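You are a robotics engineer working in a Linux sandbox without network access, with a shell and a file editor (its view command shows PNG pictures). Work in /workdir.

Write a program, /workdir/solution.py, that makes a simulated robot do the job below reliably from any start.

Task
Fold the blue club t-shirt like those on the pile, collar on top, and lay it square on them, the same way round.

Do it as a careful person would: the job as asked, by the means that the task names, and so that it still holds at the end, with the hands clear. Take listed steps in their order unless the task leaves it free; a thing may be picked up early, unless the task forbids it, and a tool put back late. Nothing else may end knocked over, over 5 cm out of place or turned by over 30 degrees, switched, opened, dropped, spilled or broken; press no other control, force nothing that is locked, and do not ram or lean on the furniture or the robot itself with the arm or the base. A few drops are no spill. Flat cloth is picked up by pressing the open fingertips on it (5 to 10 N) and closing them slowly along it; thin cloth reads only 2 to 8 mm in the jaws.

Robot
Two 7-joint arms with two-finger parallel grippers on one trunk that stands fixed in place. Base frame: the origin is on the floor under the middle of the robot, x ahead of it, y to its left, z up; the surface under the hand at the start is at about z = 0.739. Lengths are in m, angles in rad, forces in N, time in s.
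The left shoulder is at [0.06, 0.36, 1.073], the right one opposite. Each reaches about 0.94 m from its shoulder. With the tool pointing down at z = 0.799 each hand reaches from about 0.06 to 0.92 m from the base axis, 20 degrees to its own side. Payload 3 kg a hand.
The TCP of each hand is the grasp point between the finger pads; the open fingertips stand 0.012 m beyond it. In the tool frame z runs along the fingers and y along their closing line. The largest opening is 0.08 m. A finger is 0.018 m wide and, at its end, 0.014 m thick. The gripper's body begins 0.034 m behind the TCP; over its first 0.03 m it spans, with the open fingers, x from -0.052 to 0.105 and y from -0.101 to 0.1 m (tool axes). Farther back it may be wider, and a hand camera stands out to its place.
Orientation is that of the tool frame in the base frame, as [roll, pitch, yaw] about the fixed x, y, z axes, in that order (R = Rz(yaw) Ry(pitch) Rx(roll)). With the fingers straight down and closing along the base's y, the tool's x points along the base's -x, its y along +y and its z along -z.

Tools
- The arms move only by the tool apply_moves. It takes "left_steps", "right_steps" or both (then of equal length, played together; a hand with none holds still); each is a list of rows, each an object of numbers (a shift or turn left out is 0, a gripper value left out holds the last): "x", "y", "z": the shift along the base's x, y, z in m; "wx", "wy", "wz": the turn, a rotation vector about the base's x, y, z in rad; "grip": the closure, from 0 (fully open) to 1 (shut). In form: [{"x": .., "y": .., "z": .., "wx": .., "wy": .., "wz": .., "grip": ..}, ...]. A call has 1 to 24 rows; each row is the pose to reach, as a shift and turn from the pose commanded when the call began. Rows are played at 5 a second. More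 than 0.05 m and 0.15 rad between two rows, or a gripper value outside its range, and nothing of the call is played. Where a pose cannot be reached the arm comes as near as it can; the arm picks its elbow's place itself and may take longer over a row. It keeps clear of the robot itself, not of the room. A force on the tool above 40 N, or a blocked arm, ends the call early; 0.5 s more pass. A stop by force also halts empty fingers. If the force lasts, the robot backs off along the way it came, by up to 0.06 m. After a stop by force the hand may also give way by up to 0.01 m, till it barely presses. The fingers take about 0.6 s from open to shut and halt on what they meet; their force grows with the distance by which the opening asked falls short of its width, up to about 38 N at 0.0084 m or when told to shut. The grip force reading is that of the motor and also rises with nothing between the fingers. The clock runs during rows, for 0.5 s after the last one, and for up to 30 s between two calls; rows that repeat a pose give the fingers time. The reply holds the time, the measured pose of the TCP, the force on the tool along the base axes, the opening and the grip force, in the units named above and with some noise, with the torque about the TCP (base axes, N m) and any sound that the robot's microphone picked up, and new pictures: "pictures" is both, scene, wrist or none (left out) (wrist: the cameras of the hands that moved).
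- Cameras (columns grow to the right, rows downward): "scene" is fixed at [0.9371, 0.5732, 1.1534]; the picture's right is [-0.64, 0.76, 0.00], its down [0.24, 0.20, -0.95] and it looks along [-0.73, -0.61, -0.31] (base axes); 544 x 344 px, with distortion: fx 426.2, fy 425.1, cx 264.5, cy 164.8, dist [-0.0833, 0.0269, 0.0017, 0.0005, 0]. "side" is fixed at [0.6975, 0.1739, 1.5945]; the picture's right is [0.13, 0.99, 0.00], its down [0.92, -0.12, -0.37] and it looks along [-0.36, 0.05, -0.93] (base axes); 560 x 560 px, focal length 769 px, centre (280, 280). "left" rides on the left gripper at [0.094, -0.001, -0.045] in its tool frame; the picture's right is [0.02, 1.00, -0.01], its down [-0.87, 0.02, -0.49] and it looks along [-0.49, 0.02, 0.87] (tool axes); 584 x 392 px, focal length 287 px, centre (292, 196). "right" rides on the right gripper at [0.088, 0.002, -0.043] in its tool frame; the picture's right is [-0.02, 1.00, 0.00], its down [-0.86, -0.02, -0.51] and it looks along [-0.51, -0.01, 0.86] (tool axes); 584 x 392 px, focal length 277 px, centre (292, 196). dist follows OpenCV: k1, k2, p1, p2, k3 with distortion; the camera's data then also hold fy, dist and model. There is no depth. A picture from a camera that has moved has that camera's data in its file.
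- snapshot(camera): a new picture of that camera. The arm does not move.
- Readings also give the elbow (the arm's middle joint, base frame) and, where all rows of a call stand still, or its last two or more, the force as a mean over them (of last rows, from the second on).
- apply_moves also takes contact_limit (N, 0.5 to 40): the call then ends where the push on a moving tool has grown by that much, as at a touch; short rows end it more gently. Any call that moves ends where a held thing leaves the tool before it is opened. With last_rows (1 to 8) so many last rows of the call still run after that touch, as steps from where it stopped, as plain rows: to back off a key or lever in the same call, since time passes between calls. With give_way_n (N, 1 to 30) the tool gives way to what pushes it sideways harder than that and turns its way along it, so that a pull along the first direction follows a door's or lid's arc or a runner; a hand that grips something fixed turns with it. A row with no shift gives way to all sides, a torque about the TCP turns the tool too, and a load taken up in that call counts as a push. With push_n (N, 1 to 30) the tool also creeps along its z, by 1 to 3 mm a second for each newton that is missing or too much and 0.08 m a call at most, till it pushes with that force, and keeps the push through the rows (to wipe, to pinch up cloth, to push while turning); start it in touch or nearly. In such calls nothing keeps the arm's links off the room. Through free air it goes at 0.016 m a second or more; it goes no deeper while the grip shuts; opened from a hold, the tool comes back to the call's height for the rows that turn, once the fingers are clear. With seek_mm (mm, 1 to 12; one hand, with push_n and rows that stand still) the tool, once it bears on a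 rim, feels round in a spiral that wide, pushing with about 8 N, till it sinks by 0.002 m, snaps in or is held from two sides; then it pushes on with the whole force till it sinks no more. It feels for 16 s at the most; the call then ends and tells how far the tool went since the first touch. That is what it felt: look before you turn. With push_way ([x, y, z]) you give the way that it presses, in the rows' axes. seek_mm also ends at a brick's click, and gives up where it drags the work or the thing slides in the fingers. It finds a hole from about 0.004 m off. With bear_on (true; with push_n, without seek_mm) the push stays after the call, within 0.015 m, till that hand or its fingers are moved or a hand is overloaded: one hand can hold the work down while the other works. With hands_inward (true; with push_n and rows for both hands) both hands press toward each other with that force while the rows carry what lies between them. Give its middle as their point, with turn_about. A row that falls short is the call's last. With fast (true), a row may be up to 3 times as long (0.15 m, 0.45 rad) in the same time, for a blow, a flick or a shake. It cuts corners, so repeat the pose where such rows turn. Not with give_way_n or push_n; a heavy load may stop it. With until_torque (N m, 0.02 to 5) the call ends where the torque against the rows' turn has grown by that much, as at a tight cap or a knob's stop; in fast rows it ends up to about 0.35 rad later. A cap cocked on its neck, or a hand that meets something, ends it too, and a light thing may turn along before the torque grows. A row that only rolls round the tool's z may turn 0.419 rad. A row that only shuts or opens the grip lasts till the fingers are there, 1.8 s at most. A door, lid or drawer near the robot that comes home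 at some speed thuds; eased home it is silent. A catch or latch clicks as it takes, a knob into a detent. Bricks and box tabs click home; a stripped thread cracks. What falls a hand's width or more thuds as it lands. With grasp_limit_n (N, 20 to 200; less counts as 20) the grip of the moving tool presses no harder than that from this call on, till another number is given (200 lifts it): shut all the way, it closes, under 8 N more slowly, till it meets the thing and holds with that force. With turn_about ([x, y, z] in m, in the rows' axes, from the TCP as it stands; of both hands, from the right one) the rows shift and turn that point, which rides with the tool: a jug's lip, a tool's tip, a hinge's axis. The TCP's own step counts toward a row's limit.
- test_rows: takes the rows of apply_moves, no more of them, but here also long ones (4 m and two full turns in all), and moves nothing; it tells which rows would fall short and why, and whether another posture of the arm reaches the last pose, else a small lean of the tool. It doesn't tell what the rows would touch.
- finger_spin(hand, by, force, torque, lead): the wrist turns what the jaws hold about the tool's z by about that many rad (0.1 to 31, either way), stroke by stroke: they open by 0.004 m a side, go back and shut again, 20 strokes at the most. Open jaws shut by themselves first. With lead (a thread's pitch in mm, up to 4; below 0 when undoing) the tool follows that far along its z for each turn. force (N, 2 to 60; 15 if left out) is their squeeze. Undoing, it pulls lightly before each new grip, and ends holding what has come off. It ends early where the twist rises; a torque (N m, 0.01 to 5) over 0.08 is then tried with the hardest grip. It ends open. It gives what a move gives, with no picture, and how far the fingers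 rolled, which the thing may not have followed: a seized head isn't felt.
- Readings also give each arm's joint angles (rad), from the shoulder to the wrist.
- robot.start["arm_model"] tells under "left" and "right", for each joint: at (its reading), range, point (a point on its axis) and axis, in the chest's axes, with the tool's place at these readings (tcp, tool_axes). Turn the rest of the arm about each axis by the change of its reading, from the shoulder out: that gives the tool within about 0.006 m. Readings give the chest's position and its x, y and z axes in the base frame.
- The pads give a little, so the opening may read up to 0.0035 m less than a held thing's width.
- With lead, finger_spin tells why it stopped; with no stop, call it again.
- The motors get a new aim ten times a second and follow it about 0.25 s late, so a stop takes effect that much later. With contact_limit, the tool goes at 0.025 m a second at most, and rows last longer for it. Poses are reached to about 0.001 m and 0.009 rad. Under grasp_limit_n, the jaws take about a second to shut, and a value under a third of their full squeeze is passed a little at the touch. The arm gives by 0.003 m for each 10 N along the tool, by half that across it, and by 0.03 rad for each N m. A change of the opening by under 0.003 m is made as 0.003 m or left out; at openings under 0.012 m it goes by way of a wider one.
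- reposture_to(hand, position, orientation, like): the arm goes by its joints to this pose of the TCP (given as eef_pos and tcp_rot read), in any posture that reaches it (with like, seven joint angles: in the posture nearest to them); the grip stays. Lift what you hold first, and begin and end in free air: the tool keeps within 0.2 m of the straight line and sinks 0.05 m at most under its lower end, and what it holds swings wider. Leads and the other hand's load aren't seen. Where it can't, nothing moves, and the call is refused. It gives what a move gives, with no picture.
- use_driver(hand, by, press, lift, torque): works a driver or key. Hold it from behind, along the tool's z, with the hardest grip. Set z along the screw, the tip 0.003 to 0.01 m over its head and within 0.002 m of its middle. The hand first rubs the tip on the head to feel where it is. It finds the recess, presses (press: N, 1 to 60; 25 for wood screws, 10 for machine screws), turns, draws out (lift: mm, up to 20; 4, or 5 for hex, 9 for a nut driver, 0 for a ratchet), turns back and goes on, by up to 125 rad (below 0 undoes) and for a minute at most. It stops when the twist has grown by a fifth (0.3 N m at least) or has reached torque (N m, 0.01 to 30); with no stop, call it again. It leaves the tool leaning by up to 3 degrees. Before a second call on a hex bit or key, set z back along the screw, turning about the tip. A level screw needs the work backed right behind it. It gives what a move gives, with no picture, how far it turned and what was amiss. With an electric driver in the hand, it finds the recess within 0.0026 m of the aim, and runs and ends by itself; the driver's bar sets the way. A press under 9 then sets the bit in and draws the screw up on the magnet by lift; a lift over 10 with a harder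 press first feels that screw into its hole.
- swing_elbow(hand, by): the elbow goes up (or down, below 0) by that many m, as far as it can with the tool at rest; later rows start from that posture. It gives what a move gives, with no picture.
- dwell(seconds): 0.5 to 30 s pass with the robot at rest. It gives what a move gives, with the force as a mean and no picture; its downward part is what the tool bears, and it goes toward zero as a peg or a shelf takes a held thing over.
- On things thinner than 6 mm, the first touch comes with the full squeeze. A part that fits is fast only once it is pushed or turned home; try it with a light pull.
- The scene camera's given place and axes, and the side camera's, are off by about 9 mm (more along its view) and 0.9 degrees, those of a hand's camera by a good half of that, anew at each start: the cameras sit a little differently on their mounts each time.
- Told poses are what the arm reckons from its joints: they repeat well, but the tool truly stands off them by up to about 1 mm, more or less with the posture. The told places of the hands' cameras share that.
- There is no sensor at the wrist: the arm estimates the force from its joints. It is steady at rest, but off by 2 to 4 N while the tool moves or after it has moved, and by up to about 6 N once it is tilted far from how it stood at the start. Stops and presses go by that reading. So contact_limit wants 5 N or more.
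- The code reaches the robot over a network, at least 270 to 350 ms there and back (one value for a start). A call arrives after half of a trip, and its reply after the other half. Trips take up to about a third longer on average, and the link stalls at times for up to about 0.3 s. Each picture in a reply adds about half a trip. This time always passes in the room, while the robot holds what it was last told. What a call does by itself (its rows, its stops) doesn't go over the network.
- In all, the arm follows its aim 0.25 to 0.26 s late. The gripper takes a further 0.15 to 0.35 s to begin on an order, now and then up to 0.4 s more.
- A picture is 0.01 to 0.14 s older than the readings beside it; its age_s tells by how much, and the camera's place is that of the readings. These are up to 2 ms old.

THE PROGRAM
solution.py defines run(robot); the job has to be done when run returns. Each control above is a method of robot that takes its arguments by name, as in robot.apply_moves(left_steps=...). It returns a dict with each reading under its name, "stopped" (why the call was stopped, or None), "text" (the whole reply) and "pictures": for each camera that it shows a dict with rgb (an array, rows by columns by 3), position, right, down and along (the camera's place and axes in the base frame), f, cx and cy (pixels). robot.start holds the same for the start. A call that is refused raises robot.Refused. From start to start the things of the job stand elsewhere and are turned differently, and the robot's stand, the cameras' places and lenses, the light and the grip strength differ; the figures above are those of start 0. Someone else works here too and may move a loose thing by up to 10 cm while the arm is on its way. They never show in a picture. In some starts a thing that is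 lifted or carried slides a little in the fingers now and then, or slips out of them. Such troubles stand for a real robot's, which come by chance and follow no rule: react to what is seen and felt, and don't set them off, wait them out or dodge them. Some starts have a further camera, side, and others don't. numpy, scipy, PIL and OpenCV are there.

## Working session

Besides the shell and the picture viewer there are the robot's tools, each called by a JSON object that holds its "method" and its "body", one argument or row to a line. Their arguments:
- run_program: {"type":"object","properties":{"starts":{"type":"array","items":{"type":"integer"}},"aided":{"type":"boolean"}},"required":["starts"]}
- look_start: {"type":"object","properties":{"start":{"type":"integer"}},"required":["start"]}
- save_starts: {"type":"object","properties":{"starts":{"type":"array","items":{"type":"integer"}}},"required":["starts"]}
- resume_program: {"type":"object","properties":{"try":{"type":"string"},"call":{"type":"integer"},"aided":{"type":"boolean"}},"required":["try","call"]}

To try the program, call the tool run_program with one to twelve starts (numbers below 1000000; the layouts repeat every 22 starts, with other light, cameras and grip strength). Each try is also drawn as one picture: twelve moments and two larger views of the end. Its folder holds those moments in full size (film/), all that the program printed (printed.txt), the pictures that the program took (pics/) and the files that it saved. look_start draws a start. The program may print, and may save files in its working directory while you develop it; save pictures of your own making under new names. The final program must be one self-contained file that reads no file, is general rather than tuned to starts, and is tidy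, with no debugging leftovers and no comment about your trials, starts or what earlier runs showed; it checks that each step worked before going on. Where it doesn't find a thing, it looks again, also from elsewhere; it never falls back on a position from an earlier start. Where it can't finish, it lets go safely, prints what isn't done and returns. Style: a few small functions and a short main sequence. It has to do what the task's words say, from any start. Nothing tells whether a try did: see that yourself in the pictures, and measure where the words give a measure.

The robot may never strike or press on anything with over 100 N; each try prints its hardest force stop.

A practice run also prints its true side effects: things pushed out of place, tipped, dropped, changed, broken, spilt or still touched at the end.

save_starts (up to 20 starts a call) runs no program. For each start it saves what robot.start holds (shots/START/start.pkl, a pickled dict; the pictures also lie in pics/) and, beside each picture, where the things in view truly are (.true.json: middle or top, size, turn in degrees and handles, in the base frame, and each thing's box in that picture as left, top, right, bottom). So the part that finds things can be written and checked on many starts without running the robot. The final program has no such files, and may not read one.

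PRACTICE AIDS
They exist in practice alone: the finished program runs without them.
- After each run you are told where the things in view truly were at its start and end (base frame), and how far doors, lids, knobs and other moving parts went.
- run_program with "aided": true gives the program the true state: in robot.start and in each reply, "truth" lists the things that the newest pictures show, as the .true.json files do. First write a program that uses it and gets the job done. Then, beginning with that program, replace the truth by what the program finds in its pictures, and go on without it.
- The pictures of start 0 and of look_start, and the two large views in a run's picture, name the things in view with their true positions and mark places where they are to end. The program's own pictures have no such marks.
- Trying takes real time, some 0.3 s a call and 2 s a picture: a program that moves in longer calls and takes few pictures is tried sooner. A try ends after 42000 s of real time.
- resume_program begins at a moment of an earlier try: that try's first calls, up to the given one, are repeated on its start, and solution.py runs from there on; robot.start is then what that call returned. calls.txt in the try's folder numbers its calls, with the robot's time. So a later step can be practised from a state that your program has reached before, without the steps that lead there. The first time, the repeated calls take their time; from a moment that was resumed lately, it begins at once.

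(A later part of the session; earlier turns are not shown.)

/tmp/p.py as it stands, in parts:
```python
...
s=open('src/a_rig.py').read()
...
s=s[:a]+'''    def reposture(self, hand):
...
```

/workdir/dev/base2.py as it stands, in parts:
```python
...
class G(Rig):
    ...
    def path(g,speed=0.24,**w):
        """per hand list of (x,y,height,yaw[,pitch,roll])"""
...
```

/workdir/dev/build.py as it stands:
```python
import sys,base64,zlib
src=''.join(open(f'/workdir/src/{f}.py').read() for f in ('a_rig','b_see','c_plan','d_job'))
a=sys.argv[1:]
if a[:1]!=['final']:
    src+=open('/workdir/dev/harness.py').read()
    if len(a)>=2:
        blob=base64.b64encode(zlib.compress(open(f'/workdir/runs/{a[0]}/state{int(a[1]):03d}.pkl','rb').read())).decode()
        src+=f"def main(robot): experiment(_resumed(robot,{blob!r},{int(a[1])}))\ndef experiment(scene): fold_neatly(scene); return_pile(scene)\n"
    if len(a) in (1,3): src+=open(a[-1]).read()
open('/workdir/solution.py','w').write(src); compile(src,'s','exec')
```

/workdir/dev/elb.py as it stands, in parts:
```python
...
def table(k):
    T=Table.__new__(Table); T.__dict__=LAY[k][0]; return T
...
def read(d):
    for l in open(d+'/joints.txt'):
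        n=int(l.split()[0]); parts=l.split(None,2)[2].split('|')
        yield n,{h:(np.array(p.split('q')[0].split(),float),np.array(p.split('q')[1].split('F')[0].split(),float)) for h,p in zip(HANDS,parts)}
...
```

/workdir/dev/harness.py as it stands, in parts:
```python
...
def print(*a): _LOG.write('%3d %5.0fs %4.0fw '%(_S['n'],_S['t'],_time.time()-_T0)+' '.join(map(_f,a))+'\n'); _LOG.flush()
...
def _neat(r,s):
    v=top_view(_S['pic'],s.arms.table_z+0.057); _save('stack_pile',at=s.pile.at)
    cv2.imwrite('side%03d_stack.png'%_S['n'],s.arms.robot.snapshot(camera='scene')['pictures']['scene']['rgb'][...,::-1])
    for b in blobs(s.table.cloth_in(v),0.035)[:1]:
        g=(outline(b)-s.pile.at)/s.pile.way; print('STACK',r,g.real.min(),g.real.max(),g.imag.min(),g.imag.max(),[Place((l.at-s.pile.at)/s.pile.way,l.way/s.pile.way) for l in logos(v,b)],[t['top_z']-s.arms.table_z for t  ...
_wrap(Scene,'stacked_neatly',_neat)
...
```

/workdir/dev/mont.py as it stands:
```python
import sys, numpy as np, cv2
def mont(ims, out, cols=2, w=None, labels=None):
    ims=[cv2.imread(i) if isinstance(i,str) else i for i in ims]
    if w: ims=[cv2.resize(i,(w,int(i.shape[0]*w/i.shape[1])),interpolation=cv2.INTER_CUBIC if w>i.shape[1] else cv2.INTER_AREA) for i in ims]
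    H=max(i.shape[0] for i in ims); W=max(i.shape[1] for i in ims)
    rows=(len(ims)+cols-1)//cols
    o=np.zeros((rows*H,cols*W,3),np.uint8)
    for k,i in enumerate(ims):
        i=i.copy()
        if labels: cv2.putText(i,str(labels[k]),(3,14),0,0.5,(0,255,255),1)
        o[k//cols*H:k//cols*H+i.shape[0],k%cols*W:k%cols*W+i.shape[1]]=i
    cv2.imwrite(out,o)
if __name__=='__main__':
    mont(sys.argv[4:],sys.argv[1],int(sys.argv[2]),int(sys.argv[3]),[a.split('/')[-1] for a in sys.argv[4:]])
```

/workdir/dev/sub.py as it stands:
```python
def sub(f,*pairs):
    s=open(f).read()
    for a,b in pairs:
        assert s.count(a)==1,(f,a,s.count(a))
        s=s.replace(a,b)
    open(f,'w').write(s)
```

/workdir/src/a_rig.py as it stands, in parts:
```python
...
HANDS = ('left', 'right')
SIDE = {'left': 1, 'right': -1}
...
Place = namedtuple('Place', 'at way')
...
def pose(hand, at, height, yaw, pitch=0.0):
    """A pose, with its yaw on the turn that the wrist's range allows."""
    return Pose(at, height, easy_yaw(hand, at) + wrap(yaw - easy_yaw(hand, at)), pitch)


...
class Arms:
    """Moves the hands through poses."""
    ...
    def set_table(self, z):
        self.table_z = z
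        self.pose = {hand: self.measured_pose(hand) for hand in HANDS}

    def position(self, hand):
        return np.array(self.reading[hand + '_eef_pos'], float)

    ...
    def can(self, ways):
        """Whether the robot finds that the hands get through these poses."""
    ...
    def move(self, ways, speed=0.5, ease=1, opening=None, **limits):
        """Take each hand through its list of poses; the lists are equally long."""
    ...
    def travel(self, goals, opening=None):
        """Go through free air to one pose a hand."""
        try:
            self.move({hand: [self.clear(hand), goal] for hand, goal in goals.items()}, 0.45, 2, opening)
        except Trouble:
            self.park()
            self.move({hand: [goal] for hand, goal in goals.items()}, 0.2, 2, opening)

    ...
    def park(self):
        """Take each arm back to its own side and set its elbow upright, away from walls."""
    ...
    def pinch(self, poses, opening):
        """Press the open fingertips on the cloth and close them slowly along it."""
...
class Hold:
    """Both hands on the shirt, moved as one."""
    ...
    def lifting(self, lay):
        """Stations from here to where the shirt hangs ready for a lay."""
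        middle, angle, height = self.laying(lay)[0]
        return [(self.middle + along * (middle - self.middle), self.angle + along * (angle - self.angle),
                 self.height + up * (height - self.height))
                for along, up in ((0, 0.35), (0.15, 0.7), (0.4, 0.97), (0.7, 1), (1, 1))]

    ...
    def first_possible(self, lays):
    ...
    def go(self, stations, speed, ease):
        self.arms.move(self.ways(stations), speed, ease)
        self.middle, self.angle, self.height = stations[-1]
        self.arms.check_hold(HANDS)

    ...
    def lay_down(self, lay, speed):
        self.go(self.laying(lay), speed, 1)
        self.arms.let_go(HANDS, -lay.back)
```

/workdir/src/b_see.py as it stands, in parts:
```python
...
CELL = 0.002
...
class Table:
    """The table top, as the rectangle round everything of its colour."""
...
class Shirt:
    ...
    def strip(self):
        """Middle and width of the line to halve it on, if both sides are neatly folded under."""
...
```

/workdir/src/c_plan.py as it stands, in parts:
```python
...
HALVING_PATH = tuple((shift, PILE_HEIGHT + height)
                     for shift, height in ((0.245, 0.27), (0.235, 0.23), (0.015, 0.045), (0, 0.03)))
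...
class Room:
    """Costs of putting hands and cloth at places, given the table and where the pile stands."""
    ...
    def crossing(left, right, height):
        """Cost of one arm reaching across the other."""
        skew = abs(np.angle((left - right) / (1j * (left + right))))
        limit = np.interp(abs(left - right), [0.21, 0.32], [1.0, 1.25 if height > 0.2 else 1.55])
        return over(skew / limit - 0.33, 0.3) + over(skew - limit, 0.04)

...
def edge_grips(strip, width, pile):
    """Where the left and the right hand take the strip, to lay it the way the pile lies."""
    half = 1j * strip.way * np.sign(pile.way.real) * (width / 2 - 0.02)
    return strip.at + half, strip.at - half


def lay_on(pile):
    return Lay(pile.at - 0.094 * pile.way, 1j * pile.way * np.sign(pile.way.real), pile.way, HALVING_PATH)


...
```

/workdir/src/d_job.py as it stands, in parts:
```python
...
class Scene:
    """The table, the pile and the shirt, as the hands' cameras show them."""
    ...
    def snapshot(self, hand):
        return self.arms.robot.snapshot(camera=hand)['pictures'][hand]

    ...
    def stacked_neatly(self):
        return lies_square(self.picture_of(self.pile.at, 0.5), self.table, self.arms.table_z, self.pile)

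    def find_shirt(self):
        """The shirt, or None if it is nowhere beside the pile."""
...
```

View /workdir/v/m.png

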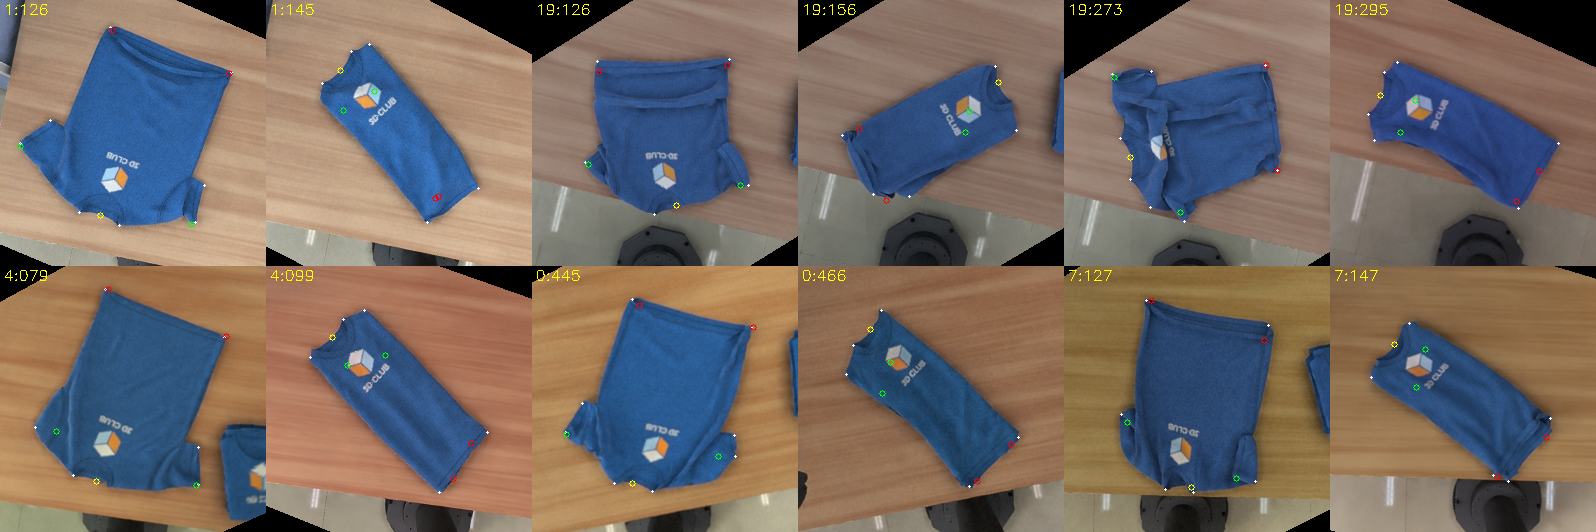

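```bash
cd /workdir && cat dev/t3.py && python3 - <<'EOF'
exec(open('dev/sub.py').read())
sub('dev/harness.py',("g.imag.min(),g.imag.max(),[Place","g.imag.min(),g.imag.max(),'W',[np.ptp(g.imag[abs(g.real-x)<0.01]) for x in (-0.09,-0.03,0.03,0.085)],'fill',b.sum()*CELL**2/np.prod(cv2.minAreaRect(np.c_[g.real,g.imag].astype('f4'))[1]),[Place"))
EOF
cat > dev/e17.py <<'EOF'
INSET=0.045; OPEN=0.05; PITCH=-0.36; BACK=0.0; LIFT=0.2; DOWN=0.15; PATH=HALVING_PATH; DSPAN=0
def corners(tag,scene):
    r=scene.arms.robot.snapshot(camera='scene'); cv2.imwrite('side%03d_%s.png'%(_S['n'],tag),r['pictures']['scene']['rgb'][...,::-1])
    for t in r['truth']:
        if 'own_corners' in t: c=np.array(t['own_corners']); print(tag,'hem',np.linalg.norm(c[0]-c[1]),'sleeves',np.linalg.norm(c[2]-c[3]),'z',list(c[:,2]-scene.arms.table_z),t['neck'][2]-scene.arms.table_z)
def experiment(scene):
    shirt=scene.find_shirt(); strip,width=shirt.strip(); corners('strip',scene)
    hold=Hold(scene.arms,*edge_grips(strip,width+0.04-2*INSET,scene.home),PITCH)
    lay=lay_on(scene.pile); lay=hold.first_possible([lay._replace(at=lay.at-BACK*lay.back,path=PATH)])
    scene.arms.pinch(hold.pinches,OPEN); hold.span+=DSPAN
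    hold.go(hold.lifting(lay),LIFT,3); corners('hang',scene)
    hold.lay_down(lay,DOWN); scene.stacked_neatly(); corners('laid',scene)
EOF
python3 dev/build.py 026_start7 161 dev/e17.py
```

```text
import pickle,glob,time,sys
sys.path.insert(0,'dev')
from mont import mont
exec(''.join(open(f'src/{f}.py').read() for f in ('a_rig','b_see','c_plan')))
ims=[];lab=[];r=0.004
def px(z): return (int((0.8-z.imag)/r),int((1.15-z.real)/r))
def rect(im,p,l,w,c):
    cv2.polylines(im,[np.array([px(p.at+p.way*(a*l/2+1j*b*w/2)) for a,b in ((1,1),(1.2,0),(1,-1),(-1,-1),(-1,1))])],True,c,1)
far=np.ones(GRID.shape)
for k,(td,tp,zt) in pickle.load(open('dev/layouts.pkl','rb')).items():
    T=Table.__new__(Table); T.__dict__=td; home=Place(*tp); t0=time.time()
    im=np.zeros((250,400,3),'u1'); im[cv2.resize(((T.from_edges(GRID)>0)&(T.from_ends(GRID)>0))[25:525,50:850][::-1,::-1].astype('u1'),(400,250))>0]=(50,60,70)
    pile=home
    if abs(home.at.imag)<0.37:
        p=list(plan_pushes(T,home,lambda q:over(0.47-abs(q.at.imag),0.06),far,1)); pile=p[0][2] if p else home
    room=Room(T,pile); rect(im,home,.227,.2,(255,100,0)); rect(im,pile,.227,.2,(255,200,200))
    strips={(h,s):plan_side_folds(room,home,h,s) for h in HANDS for s in (1,-1)}
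    msg=[k,[round(float(l[0][0]),1) for l in strips.values()]]
    for s,col in ((1,(0,255,0)),(-1,(0,0,255))):
        lay=plan_lays(room,0.31,(s,),strips)[0]; E=lay.path[0][0]+0.03; rect(im,Place(lay.at+lay.back*(E/2-.02),lay.back),E,.336,col)
        best=[]
        for (ch,side),l in strips.items():
            hp=lay.at+side*1j*lay.back*.095; g=room.side_grasps(ch,hp+lay.back*(E-.07),hp)
            best.append((g+l[0][0],g,Place(l[0][1].at+l[0][1].back*.095,l[0][1].line*SIDE[ch])))
        t,g,st=min(best,key=lambda x:x[0]); rect(im,st,.47,.19,(0,255,255) if s>0 else (0,150,255))
        grips=edge_grips(st,0.19,home); aw=lambda q:lay_on_cost(T,q)+sum(Room(T,q).near_pile(a,0.13) for a in grips)
        q=pile;n=0
        for en in (2.5,6,10):
            if aw(q)>en:
                p=list(plan_pushes(T,q,aw,np.maximum(outside(GRID,st,.47,.2),0),1))
                if p: q=p[0][2];n+=1
        if s>0: rect(im,q,.227,.2,(255,0,255))
        a=aw(q); astray=lambda p:over(abs(p.at-home.at),0.01)+over(abs(p.way-home.way),0.08); m=0
        for _ in range(5):
            if astray(q)<8: break
            p=list(plan_pushes(T,q,astray,far,0))
            if p: q=p[0][2]; m+=1
        msg.append('| lay%+d E%.2f A%d pinch %.1f strip %.1f pushes %d awk %.1f back %d %.1f'%(s,E,np.degrees(np.angle(lay.line/1j)),g,t-g,n,a,m,astray(q)))
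    print(*msg,round(time.time()-t0,1)); ims.append(im); lab.append(k)
mont(ims,'v/m.png',4,None,lab)
```

{"method": "resume_program", "body": {
  "try": "026_start7",
  "call": 161,
  "aided": true
}}

```text
start 7: the program ran to its end; ended at 416 s after 9 calls; force stops 0; side effects: club pile was pushed out of place; picture: runs/027_start7/film.png
truly, at the start (base frame, m): blue club t-shirt middle [0.625, -0.01, 0.767], its own corners (two of the hem, then the upper outer ends) [[0.545, -0.014, 0.738], [0.623, -0.041, 0.742], [0.638, -0.096, 0.738], [0.546, 0.059, 0.738]], the middle of its top edge [0.727, -0.005, 0.746], 18% lying open; folded club t-shirt middle [0.62, -0.343, 0.768], turned -73.0 degrees; folded club t-shirt middle [0.633, -0.341, 0.747], turned -76.0 degrees
truly, at the end (base frame, m): blue club t-shirt middle [0.596, 0.199, 0.747], its own corners (two of the hem, then the upper outer ends) [[0.385, 0.094, 0.739], [0.484, -0.029, 0.739], [0.612, 0.302, 0.738], [0.709, 0.279, 0.748]], the middle of its top edge [0.722, 0.358, 0.739], 50% lying open; folded club t-shirt middle [0.629, -0.19, 0.768], turned -83.0 degrees; folded club t-shirt middle [0.644, -0.183, 0.747], turned -83.0 degrees
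```

```bash
cd /workdir; cut -c1-330 runs/027_start7/log.txt | head -8
```

```text
165   406s 1152w SHIRT (0.583,0.183) area 0.089 up True hem 20.845 long 0.476 open None strip [P[(0.586,0.179) 53] 0.199] 0.500
166   406s 1153w strip hem 0.158 sleeves 0.100 z [0.003 0.003 0.002 0.012] 0.003
168   411s 1155w   lay Lay[(0.537,-0.201) line 6 back 6 [0.245 0.312]] span 0.109
170   416s 1158w    stopped: stopped in row 4 (left hand): the arm was blocked (arm near the other arm); the commanded pose is now the measured one
170   416s 1158w   pinch {l:[(0.535,0.218) 0.025 -0.653 -0.360] r:[(0.636,0.140) 0.025 2.389 -0.360]} {l:[49.900 0.100] r:[49.500 0.000]} [0.058 0.058]
170   416s 1158w Traceback (most recent call last):
  File "solution.py", line 1294, in run
    try: main(_Robot(robot))
```

```bash
cd /workdir && cat > dev/x.sh <<'EOF'
# usage: x.sh RUN CALL exp.py "VAR=..;VAR=.."
cd /workdir; (cat $3; echo "$4") > /tmp/exp.py; python3 dev/build.py $1 $2 /tmp/exp.py
EOF
cat > dev/last.sh <<'EOF'
cd /workdir; d=$(ls -d runs/* | tail -1); grep -vE "SHIRT|  lay |END" $d/log.txt | sed -E 's/^ *[0-9]+ +[0-9]+s +[0-9]+w//; s/pinch \{[^}]*\}/pinch/' | cut -c1-260 | head -${1:-9}
EOF
sh dev/x.sh 026_start7 161 dev/e17.py "INSET=0.038"
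```

```text
(no output)
```

{"method": "resume_program", "body": {
  "try": "026_start7",
  "call": 161,
  "aided": true
}}

```text
start 7: the program ran to its end; ended at 416 s after 9 calls; force stops 0; side effects: club pile was pushed out of place; picture: runs/028_start7/film.png
truly, at the start (base frame, m): blue club t-shirt middle [0.625, -0.01, 0.767], its own corners (two of the hem, then the upper outer ends) [[0.545, -0.014, 0.738], [0.623, -0.041, 0.742], [0.638, -0.096, 0.738], [0.546, 0.059, 0.738]], the middle of its top edge [0.727, -0.005, 0.746], 18% lying open; folded club t-shirt middle [0.62, -0.343, 0.768], turned -73.0 degrees; folded club t-shirt middle [0.633, -0.341, 0.747], turned -76.0 degrees
truly, at the end (base frame, m): blue club t-shirt middle [0.596, 0.199, 0.747], its own corners (two of the hem, then the upper outer ends) [[0.385, 0.094, 0.739], [0.484, -0.029, 0.739], [0.612, 0.302, 0.738], [0.709, 0.279, 0.748]], the middle of its top edge [0.722, 0.358, 0.739], 50% lying open; folded club t-shirt middle [0.629, -0.19, 0.768], turned -83.0 degrees; folded club t-shirt middle [0.644, -0.183, 0.747], turned -83.0 degrees
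```

```bash
sh /workdir/dev/last.sh
```

```text
 strip hem 0.158 sleeves 0.100 z [0.003 0.003 0.002 0.012] 0.003
    stopped: stopped in row 4 (left hand): the arm was blocked (arm near the other arm); the commanded pose is now the measured one
   pinch {l:[49.900 0.100] r:[49.500 0.200]} [0.067 0.064]
 Traceback (most recent call last):
  File "solution.py", line 1294, in run
    try: main(_Robot(robot))
         ~~~~^^^^^^^^^^^^^^^
  File "solution.py", line 1298, in main
    def main(robot): experiment(_resumed(robot,'eJxrYJk6i4kBDGqnaPSwpRYV5RcVTwGxWXJS00qm9IjlleYWVOrFJ+cXperlluaUZCYWFSVWTunhiS9KTc7PKy4pKk0umTJ5Sg8rWOWUHva8FIiSyVO8GVqnODMmTWmfEjRFw5vRm611SgZ7D2tKSWVBKkgLU5rFlM4OiCxzD6PNFD8/P6//QAAmvBlKpiR1OhuEnlql868iyb5daGoT
```

```bash
cd /workdir && tail -2 runs/028_start7/joints.txt; grep -E '^16[4-6]' runs/026_start7/joints.txt; cat > dev/e18.py <<'EOF'
def experiment(scene):
    arms=scene.arms; arms.park(); arms.set_table(arms.table_z+0.07)
    for at,deg,pitch,dy in ((0.586+0.179j,53,-0.36,0),(0.586+0.179j,53,-0.6,0),(0.586+0.179j,53,-0.36,0.4),(0.586+0.179j,53,-0.36,-0.4),(0.586+0.179j,30,-0.36,0),(0.6,0,-0.36,0),(0.6,0,-0.6,0),(0.6,0,-0.9,0),(0.7,30,-0.36,0)):
        arms.park(); line=1j*np.exp(1j*np.radians(deg))
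        P=lambda s:{h:pose(h,at+SIDE[h]*line*s/2,0.02,np.angle(-SIDE[h]*line)+dy,pitch) for h in HANDS}
        try:
            arms.travel(P(0.2),0.05); arms.move({h:[p] for h,p in P(0.04).items()},0.02)
        except Trouble as t: pass
        print('MIN',at,deg,pitch,dy,np.linalg.norm(arms.position('left')-arms.position('right')))
EOF
python3 dev/build.py 026_start7 161 dev/e18.py
```

```text
169 414.4  0.529  0.223  0.867 q  0.23  0.18  0.16  2.57  0.89  0.08 -1.15 F   0   0   1 w 49.9 |  0.641  0.135  0.866 q  0.49  1.00  0.23  1.07  0.18  1.15 -1.84 F   0   2   1 w 49.5
170 416.0  0.529  0.225  0.818 q  0.06  0.35  0.36  2.48  1.19 -0.03 -1.47 F   0   1   1 w 49.9 |  0.642  0.134  0.816 q  0.49  1.09  0.23  1.06  0.17  1.09 -1.86 F  -2  -0  -4 w 49.5
164 406.4  0.516  0.233  0.867 q  0.28  0.15  0.11  2.60  1.00  0.09 -1.26 F   0   1   2 w 49.9 |  0.655  0.125  0.866 q  0.49  1.02  0.22  1.04  0.11  1.16 -1.81 F  -1   0   2 w 49.5
165 408.8  0.516  0.233  0.762 q  0.57  0.50 -0.15  2.34  1.88  0.15 -2.07 F  -1   0   1 w 49.9 |  0.655  0.125  0.762 q  0.50  1.22  0.22  0.95  0.10  1.05 -1.85 F   0   2  -0 w 49.5
166 411.2  0.518  0.232  0.753 q  0.57  0.53 -0.16  2.32  1.91  0.16 -2.09 F  -1   0   5 w 49.9 |  0.655  0.126  0.754 q  0.51  1.24  0.22  0.93  0.10  1.05 -1.85 F  -3  -1   8 w 49.9
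```

{"method": "resume_program", "body": {
  "try": "026_start7",
  "call": 161
}}

```text
start 7: the program ran to its end; ended at 556 s after 49 calls; force stops 5, the hardest at 45 N; side effects: club pile was pushed out of place; picture: runs/029_start7/film.png
truly, at the start (base frame, m): blue club t-shirt middle [0.625, -0.01, 0.767], its own corners (two of the hem, then the upper outer ends) [[0.545, -0.014, 0.738], [0.623, -0.041, 0.742], [0.638, -0.096, 0.738], [0.546, 0.059, 0.738]], the middle of its top edge [0.727, -0.005, 0.746], 18% lying open; folded club t-shirt middle [0.62, -0.343, 0.768], turned -73.0 degrees; folded club t-shirt middle [0.633, -0.341, 0.747], turned -76.0 degrees
truly, at the end (base frame, m): blue club t-shirt middle [0.596, 0.199, 0.747], its own corners (two of the hem, then the upper outer ends) [[0.385, 0.094, 0.739], [0.484, -0.029, 0.739], [0.612, 0.302, 0.738], [0.709, 0.279, 0.748]], the middle of its top edge [0.722, 0.358, 0.739], 50% lying open; folded club t-shirt middle [0.629, -0.19, 0.768], turned -83.0 degrees; folded club t-shirt middle [0.644, -0.183, 0.747], turned -83.0 degrees
```

```bash
sh /workdir/dev/last.sh 40 | cut -c1-110
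```

```text
 MIN (0.586,0.179) 53 -0.360 0 0.062
    stopped: stopped in row 4 (left hand): the force on the tool passed its limit at 45 N (the readings are fr
    short: apply_moves left hand out of reach, approached as far as the arm can: row 4 (row 4: the arm would m
 MIN (0.586,0.179) 53 -0.600 0 0.042
 MIN (0.586,0.179) 53 -0.360 0.400 0.067
    stopped: stopped in row 2 (left hand): the force on the tool passed its limit at 42 N (the readings are fr
    short: apply_moves left hand out of reach, approached as far as the arm can: row 1 (row 1: the arm would m
 REFUSED reposture_to it found no way there; nothing moved
 REFUSED reposture_to it found no way there; nothing moved
 REFUSED reposture_to it found no way there; nothing moved
 MIN (0.586,0.179) 53 -0.360 -0.400 0.064
    stopped: stopped in row 4 (left hand): the force on the tool passed its limit at 41 N (the readings are fr
 MIN (0.586,0.179) 30 -0.360 0 0.061
    stopped: stopped in row 5 (left hand): the force on the tool passed its limit at 42 N (the readings are fr
 MIN 0.600 0 -0.360 0 0.061
    stopped: stopped in row 5 (right hand): the force on the tool passed its limit at 44 N (the readings are f
 MIN 0.600 0 -0.600 0 0.040
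 MIN 0.600 0 -0.900 0 0.040
 MIN 0.700 30 -0.360 0 0.062
```

```bash
sh /workdir/dev/x.sh 026_start7 161 dev/e17.py "INSET=0.042; PITCH=-0.18"
```

```text
(no output)
```

{"method": "resume_program", "body": {
  "try": "026_start7",
  "call": 161,
  "aided": true
}}

```text
start 7: the program ran to its end; ended at 454 s after 23 calls; force stops 0; side effects: club pile was pushed out of place; picture: runs/030_start7/film.png
truly, at the start (base frame, m): blue club t-shirt middle [0.625, -0.01, 0.767], its own corners (two of the hem, then the upper outer ends) [[0.545, -0.014, 0.738], [0.623, -0.041, 0.742], [0.638, -0.096, 0.738], [0.546, 0.059, 0.738]], the middle of its top edge [0.727, -0.005, 0.746], 18% lying open; folded club t-shirt middle [0.62, -0.343, 0.768], turned -73.0 degrees; folded club t-shirt middle [0.633, -0.341, 0.747], turned -76.0 degrees
truly, at the end (base frame, m): blue club t-shirt middle [0.628, -0.195, 0.794], its own corners (two of the hem, then the upper outer ends) [[0.712, -0.109, 0.783], [0.735, -0.25, 0.783], [0.674, -0.213, 0.784], [0.681, -0.22, 0.805]], the middle of its top edge [0.746, -0.188, 0.78], 27% lying open
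```

```bash
sh /workdir/dev/last.sh
```

```text
 strip hem 0.158 sleeves 0.100 z [0.003 0.003 0.002 0.012] 0.003
   pinch {l:[6.200 7.300] r:[7.400 9.400]} [0.017 0.018]
 hang hem 0.134 sleeves 0.049 z [0.106 0.081 0.140 0.151] 0.084
 STACK True -0.118 0.124 -0.105 0.103 W [0.201 0.204 0.207 0.201] fill 0.942 [P[(0.028,-0.006) -6]] [0.081]
 laid hem 0.143 sleeves 0.023 z [0.047 0.047 0.048 0.069] 0.044
```

```bash
cd /workdir && python3 dev/looks.py 1 420 0.17 runs/030*/look*_stack_pile.pkl; python3 dev/mont.py v/s.png 3 520 v/m.png runs/030*/side*_hang.png runs/030*/side*_laid.png
```

```text
(no output)
```

View /workdir/v/s.png

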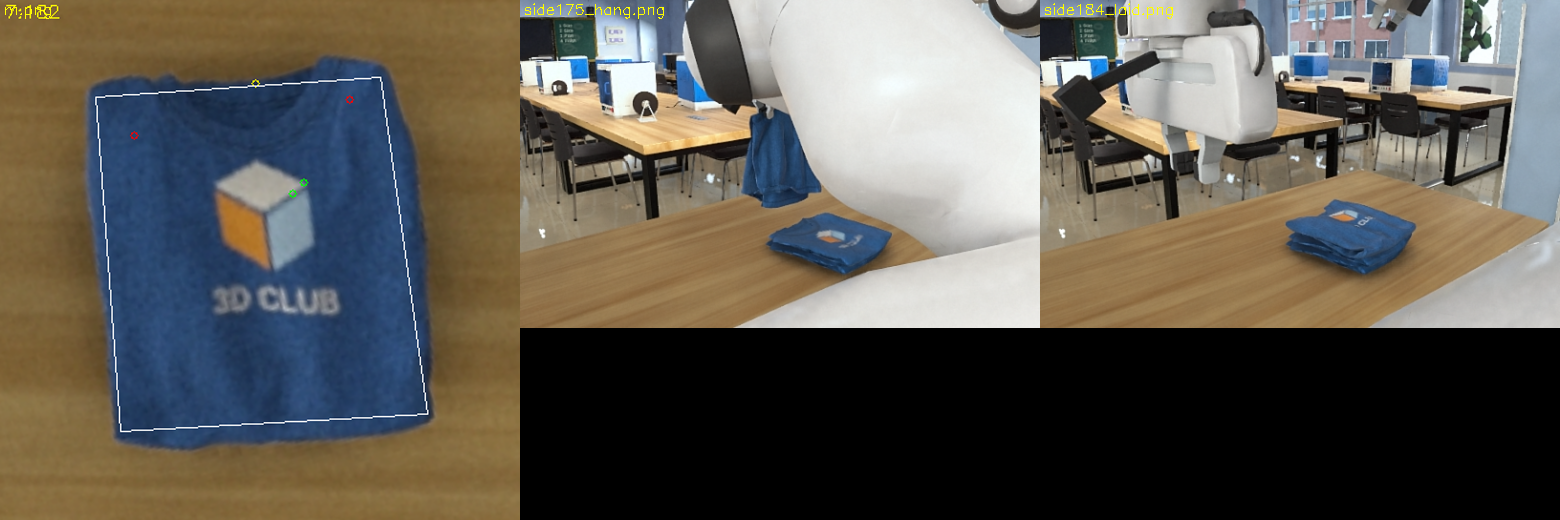

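```bash
cd /workdir && grep -ho "strip \[P.*\] 0" runs/026*/log.txt | awk '{print $(NF-1)}' | tr '\n' ' '; cat > dev/e18.py <<'EOF'
def experiment(scene):
    arms=scene.arms; arms.park()
    for x in (0.5,0.62,0.74):
      for y in (0,0.1,0.2):
        s=''; at=x+1j*y
        for deg in range(-70,91,10):
            line=1j*np.exp(1j*np.radians(deg)); h=Hold(arms,at+line*.045,at-line*.045,-0.2)
            ok=arms.can({k:[p._replace(height=0.13),p._replace(height=0.015)] for k,p in h.pinches.items()})
            s+=('#' if ok else '.') if Room.crossing(at+line*.06,at-line*.06,0)<5.5 else ('o' if ok else ' ')
        print('MAP',at,'|'+s+'|')
EOF
python3 dev/build.py 026_start7 161 dev/e18.py
```

```text
0.191] 0.191] 0.188] 0.183] 0.197] 0.197] 0.213] 0.194] 0.195] 0.204] 0.204] 0.188] 0.188] 0.205] 0.206] 0.192] 0.193] 0.224] 0.224] 0.200] 0.200] 0.200] 0.199] 
```

{"method": "resume_program", "body": {
  "try": "026_start7",
  "call": 161
}}

```text
start 7: the program ran to its end; ended at 456 s after 155 calls; force stops 0; side effects: club pile was pushed out of place; picture: runs/031_start7/film.png
truly, at the start (base frame, m): blue club t-shirt middle [0.625, -0.01, 0.767], its own corners (two of the hem, then the upper outer ends) [[0.545, -0.014, 0.738], [0.623, -0.041, 0.742], [0.638, -0.096, 0.738], [0.546, 0.059, 0.738]], the middle of its top edge [0.727, -0.005, 0.746], 18% lying open; folded club t-shirt middle [0.62, -0.343, 0.768], turned -73.0 degrees; folded club t-shirt middle [0.633, -0.341, 0.747], turned -76.0 degrees
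truly, at the end (base frame, m): blue club t-shirt middle [0.596, 0.199, 0.747], its own corners (two of the hem, then the upper outer ends) [[0.385, 0.094, 0.739], [0.484, -0.029, 0.739], [0.612, 0.302, 0.738], [0.709, 0.279, 0.748]], the middle of its top edge [0.722, 0.358, 0.739], 50% lying open; folded club t-shirt middle [0.629, -0.19, 0.768], turned -83.0 degrees
```

```bash
sh /workdir/dev/last.sh 400 | grep -E "MAP|Error"; cd /workdir; sed -n '/^3[45][0-9] /,/^384/p' runs/026_start19/log.txt | grep -E "PILE|>" | cut -c1-140; grep -E "PILE|return_pile" runs/026_start8/log.txt | tail -8 | cut -c1-140
```

```text
 MAP (0.500,0.000) |oo###########    |
 MAP (0.500,0.100) |ooo##########.   |
 MAP (0.500,0.200) |oooo###########. |
 MAP (0.620,0.000) |oo###########    |
 MAP (0.620,0.100) |ooo###########   |
 MAP (0.620,0.200) |ooo############  |
 MAP (0.740,0.000) |  .#########.    |
 MAP (0.740,0.100) |  .##########.   |
 MAP (0.740,0.200) |ooo#########...  |
340   858s 4224w > pick_off_pile
347   876s 4369w > draw_out
357   903s 4483w > push_pile
368   928s 4537w PILE P[(0.695,-0.441) 19] true [P[(0.692,-0.443) 18] P[(0.703,-0.435) 13]] z 0.750
374   944s 4651w > draw_out
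338   852s 4273w PILE P[(0.602,-0.207) 11] true [P[(0.603,-0.207) 12] P[(0.615,-0.204) 12]] z 0.731
357   899s 4556w > return_pile
368   921s 4590w PILE P[(0.592,-0.272) -1] true [P[(0.589,-0.282) -5] P[(0.600,-0.288) -5]] z 0.731
379   943s 4612w PILE P[(0.567,-0.272) -1] true [P[(0.564,-0.282) -5] P[(0.575,-0.288) -5]] z 0.731
390   966s 4671w PILE P[(0.560,-0.248) 3] true [P[(0.558,-0.258) -1] P[(0.569,-0.267) -1]] z 0.731
401   989s 4697w PILE P[(0.562,-0.281) -5] true [P[(0.559,-0.291) -9] P[(0.569,-0.295) -10]] z 0.731
412  1013s 4754w PILE P[(0.563,-0.243) -3] true [P[(0.559,-0.253) -7] P[(0.569,-0.260) -7]] z 0.731
423  1036s 4784w PILE P[(0.560,-0.273) -11] true [P[(0.556,-0.283) -15] P[(0.564,-0.284) -15]] z 0.731
```

```bash
cd /workdir && cat > dev/load.py <<'EOF'
import pickle,glob,re,sys
sys.path.insert(0,'/workdir/dev')
from mont import mont
exec(''.join(open(f'/workdir/src/{f}.py').read() for f in ('a_rig','b_see','c_plan','d_job')))
def load(f):
    d=pickle.load(open(f,'rb')); s=Scene.__new__(Scene); s.table=Table.__new__(Table); s.table.__dict__=d['table']; s.pile=s.home=Place(*d['pile'])
    s.arms=Arms.__new__(Arms); s.arms.table_z=d['z']; s.arms.misses=[]; s.shirt_at=d['at']; s.picture_of=lambda *a:d['pic']
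    t=[t for t in d['truth'] or [] if 'own_corners' in t]
    return s,d,(t[0] if t else None)
EOF
cat > dev/t8.py <<'EOF'
exec(open('dev/load.py').read())
for dd in sys.argv[1:]:
    L=open(dd+'/log.txt').read().split('\n'); back=None; on=False
    for l in L:
        if '> fold_sides' in l: on=True
        m=re.search(r'back (-?\d+) ',l)
        if on and m: back=np.exp(1j*np.radians(int(m.group(1))))
        if on and 'SHIRT (' in l:
            on=False; s,d,t=load('%s/look%03d_shirt.pkl'%(dd,int(l.split()[0]))); sh=s.find_shirt()
            if not sh.logo: print(dd,'no logo'); continue
            ways = sh.logo.way * np.exp(1j * np.linspace(-0.2, 0.2, 81))
            way = ways[np.ptp((sh.ring / ways[:, None]).imag, axis=1).argmin()]
            r=(sh.ring-sh.logo.at)/way; sg=np.sign((back/way).imag); y=r.imag*sg
            o=' | '.join('%4.0f %4.0f'%(1e3*y[abs(r.real-x)<.015].min(),1e3*y[abs(r.real-x)<.015].max()) for x in (0.05,-0.143,-0.29))
            hc=sorted(((np.array([complex(*q[:2]) for q in t['own_corners'][:2]])-sh.logo.at)/way).imag*sg*1e3) if t else [0,0]
            print('%-14s'%dd[5:],l.split()[0].rjust(3),'back %4.0f'%np.degrees(np.angle(back)),o,'| hem %4.0f %4.0f'%tuple(hc),'ptp %.3f len %.3f %.3f fill %.2f'%(np.ptp(y),r.real.min(),r.real.max(),sh.area/np.ptp(y)/np.ptp(r.real)),bool(sh.strip()))
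EOF
python3 dev/t8.py runs/026*;  L=""; for p in 0:245 0:425 1:107 1:326 5:140 6:084 7:108 19:102 ; do L="$L runs/026_start${p%:*}/look${p#*:}_shirt.pkl"; done; python3 dev/looks.py 8 200 0.32 $L
```

```text
026_start0     285 back  -40  -97   98 |  -85  106 |  -92  104 | hem  -64   26 ptp 0.203 len -0.375 0.109 fill 0.93 True
026_start0     466 back  -40 -126   68 | -102   78 | -120   72 | hem  -91   36 ptp 0.204 len -0.367 0.116 fill 0.87 False
026_start1     145 back  -50  -99   95 |  -94   94 |  -96   83 | hem  -41  -33 ptp 0.195 len -0.365 0.113 fill 0.91 True
026_start1     385 back  130 -103  104 |  -90  107 | -100  102 | hem  -46   32 ptp 0.211 len -0.369 0.116 fill 0.90 True
026_start19    156 back   25 -113   89 | -113   99 | -106   97 | hem -106   87 ptp 0.226 len -0.331 0.113 fill 0.87 True
026_start19    295 back  -25 -126   87 |  -99   95 | -126   86 | hem -104   -8 ptp 0.221 len -0.362 0.120 fill 0.85 True
026_start2     314 back  -45 -105   97 | -100  104 | -104  103 | hem -101   19 ptp 0.210 len -0.369 0.116 fill 0.93 True
026_start21    346 back   35 -106   90 |  -96   92 | -107   82 | hem  -83   78 ptp 0.199 len -0.339 0.115 fill 0.90 True
026_start4      99 back  135 -107   90 | -108   97 | -107   91 | hem  -59   35 ptp 0.207 len -0.382 0.113 fill 0.92 True
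026_start5     180 back   40 -107   86 |  -95   97 | -100   99 | hem  -59   19 ptp 0.206 len -0.377 0.114 fill 0.90 True
026_start6     127 back  -25 -124   95 | -126   98 | -126   88 | hem  -98   16 ptp 0.226 len -0.374 0.111 fill 0.92 True
026_start7     147 back  -35 -105   86 |  -94  105 |  -95  102 | hem -100   54 ptp 0.213 len -0.372 0.093 fill 0.89 True
026_start8     327 back  130 -108   95 |  -97  103 |  -98   98 | hem  -90   66 ptp 0.214 len -0.354 0.117 fill 0.88 True
```

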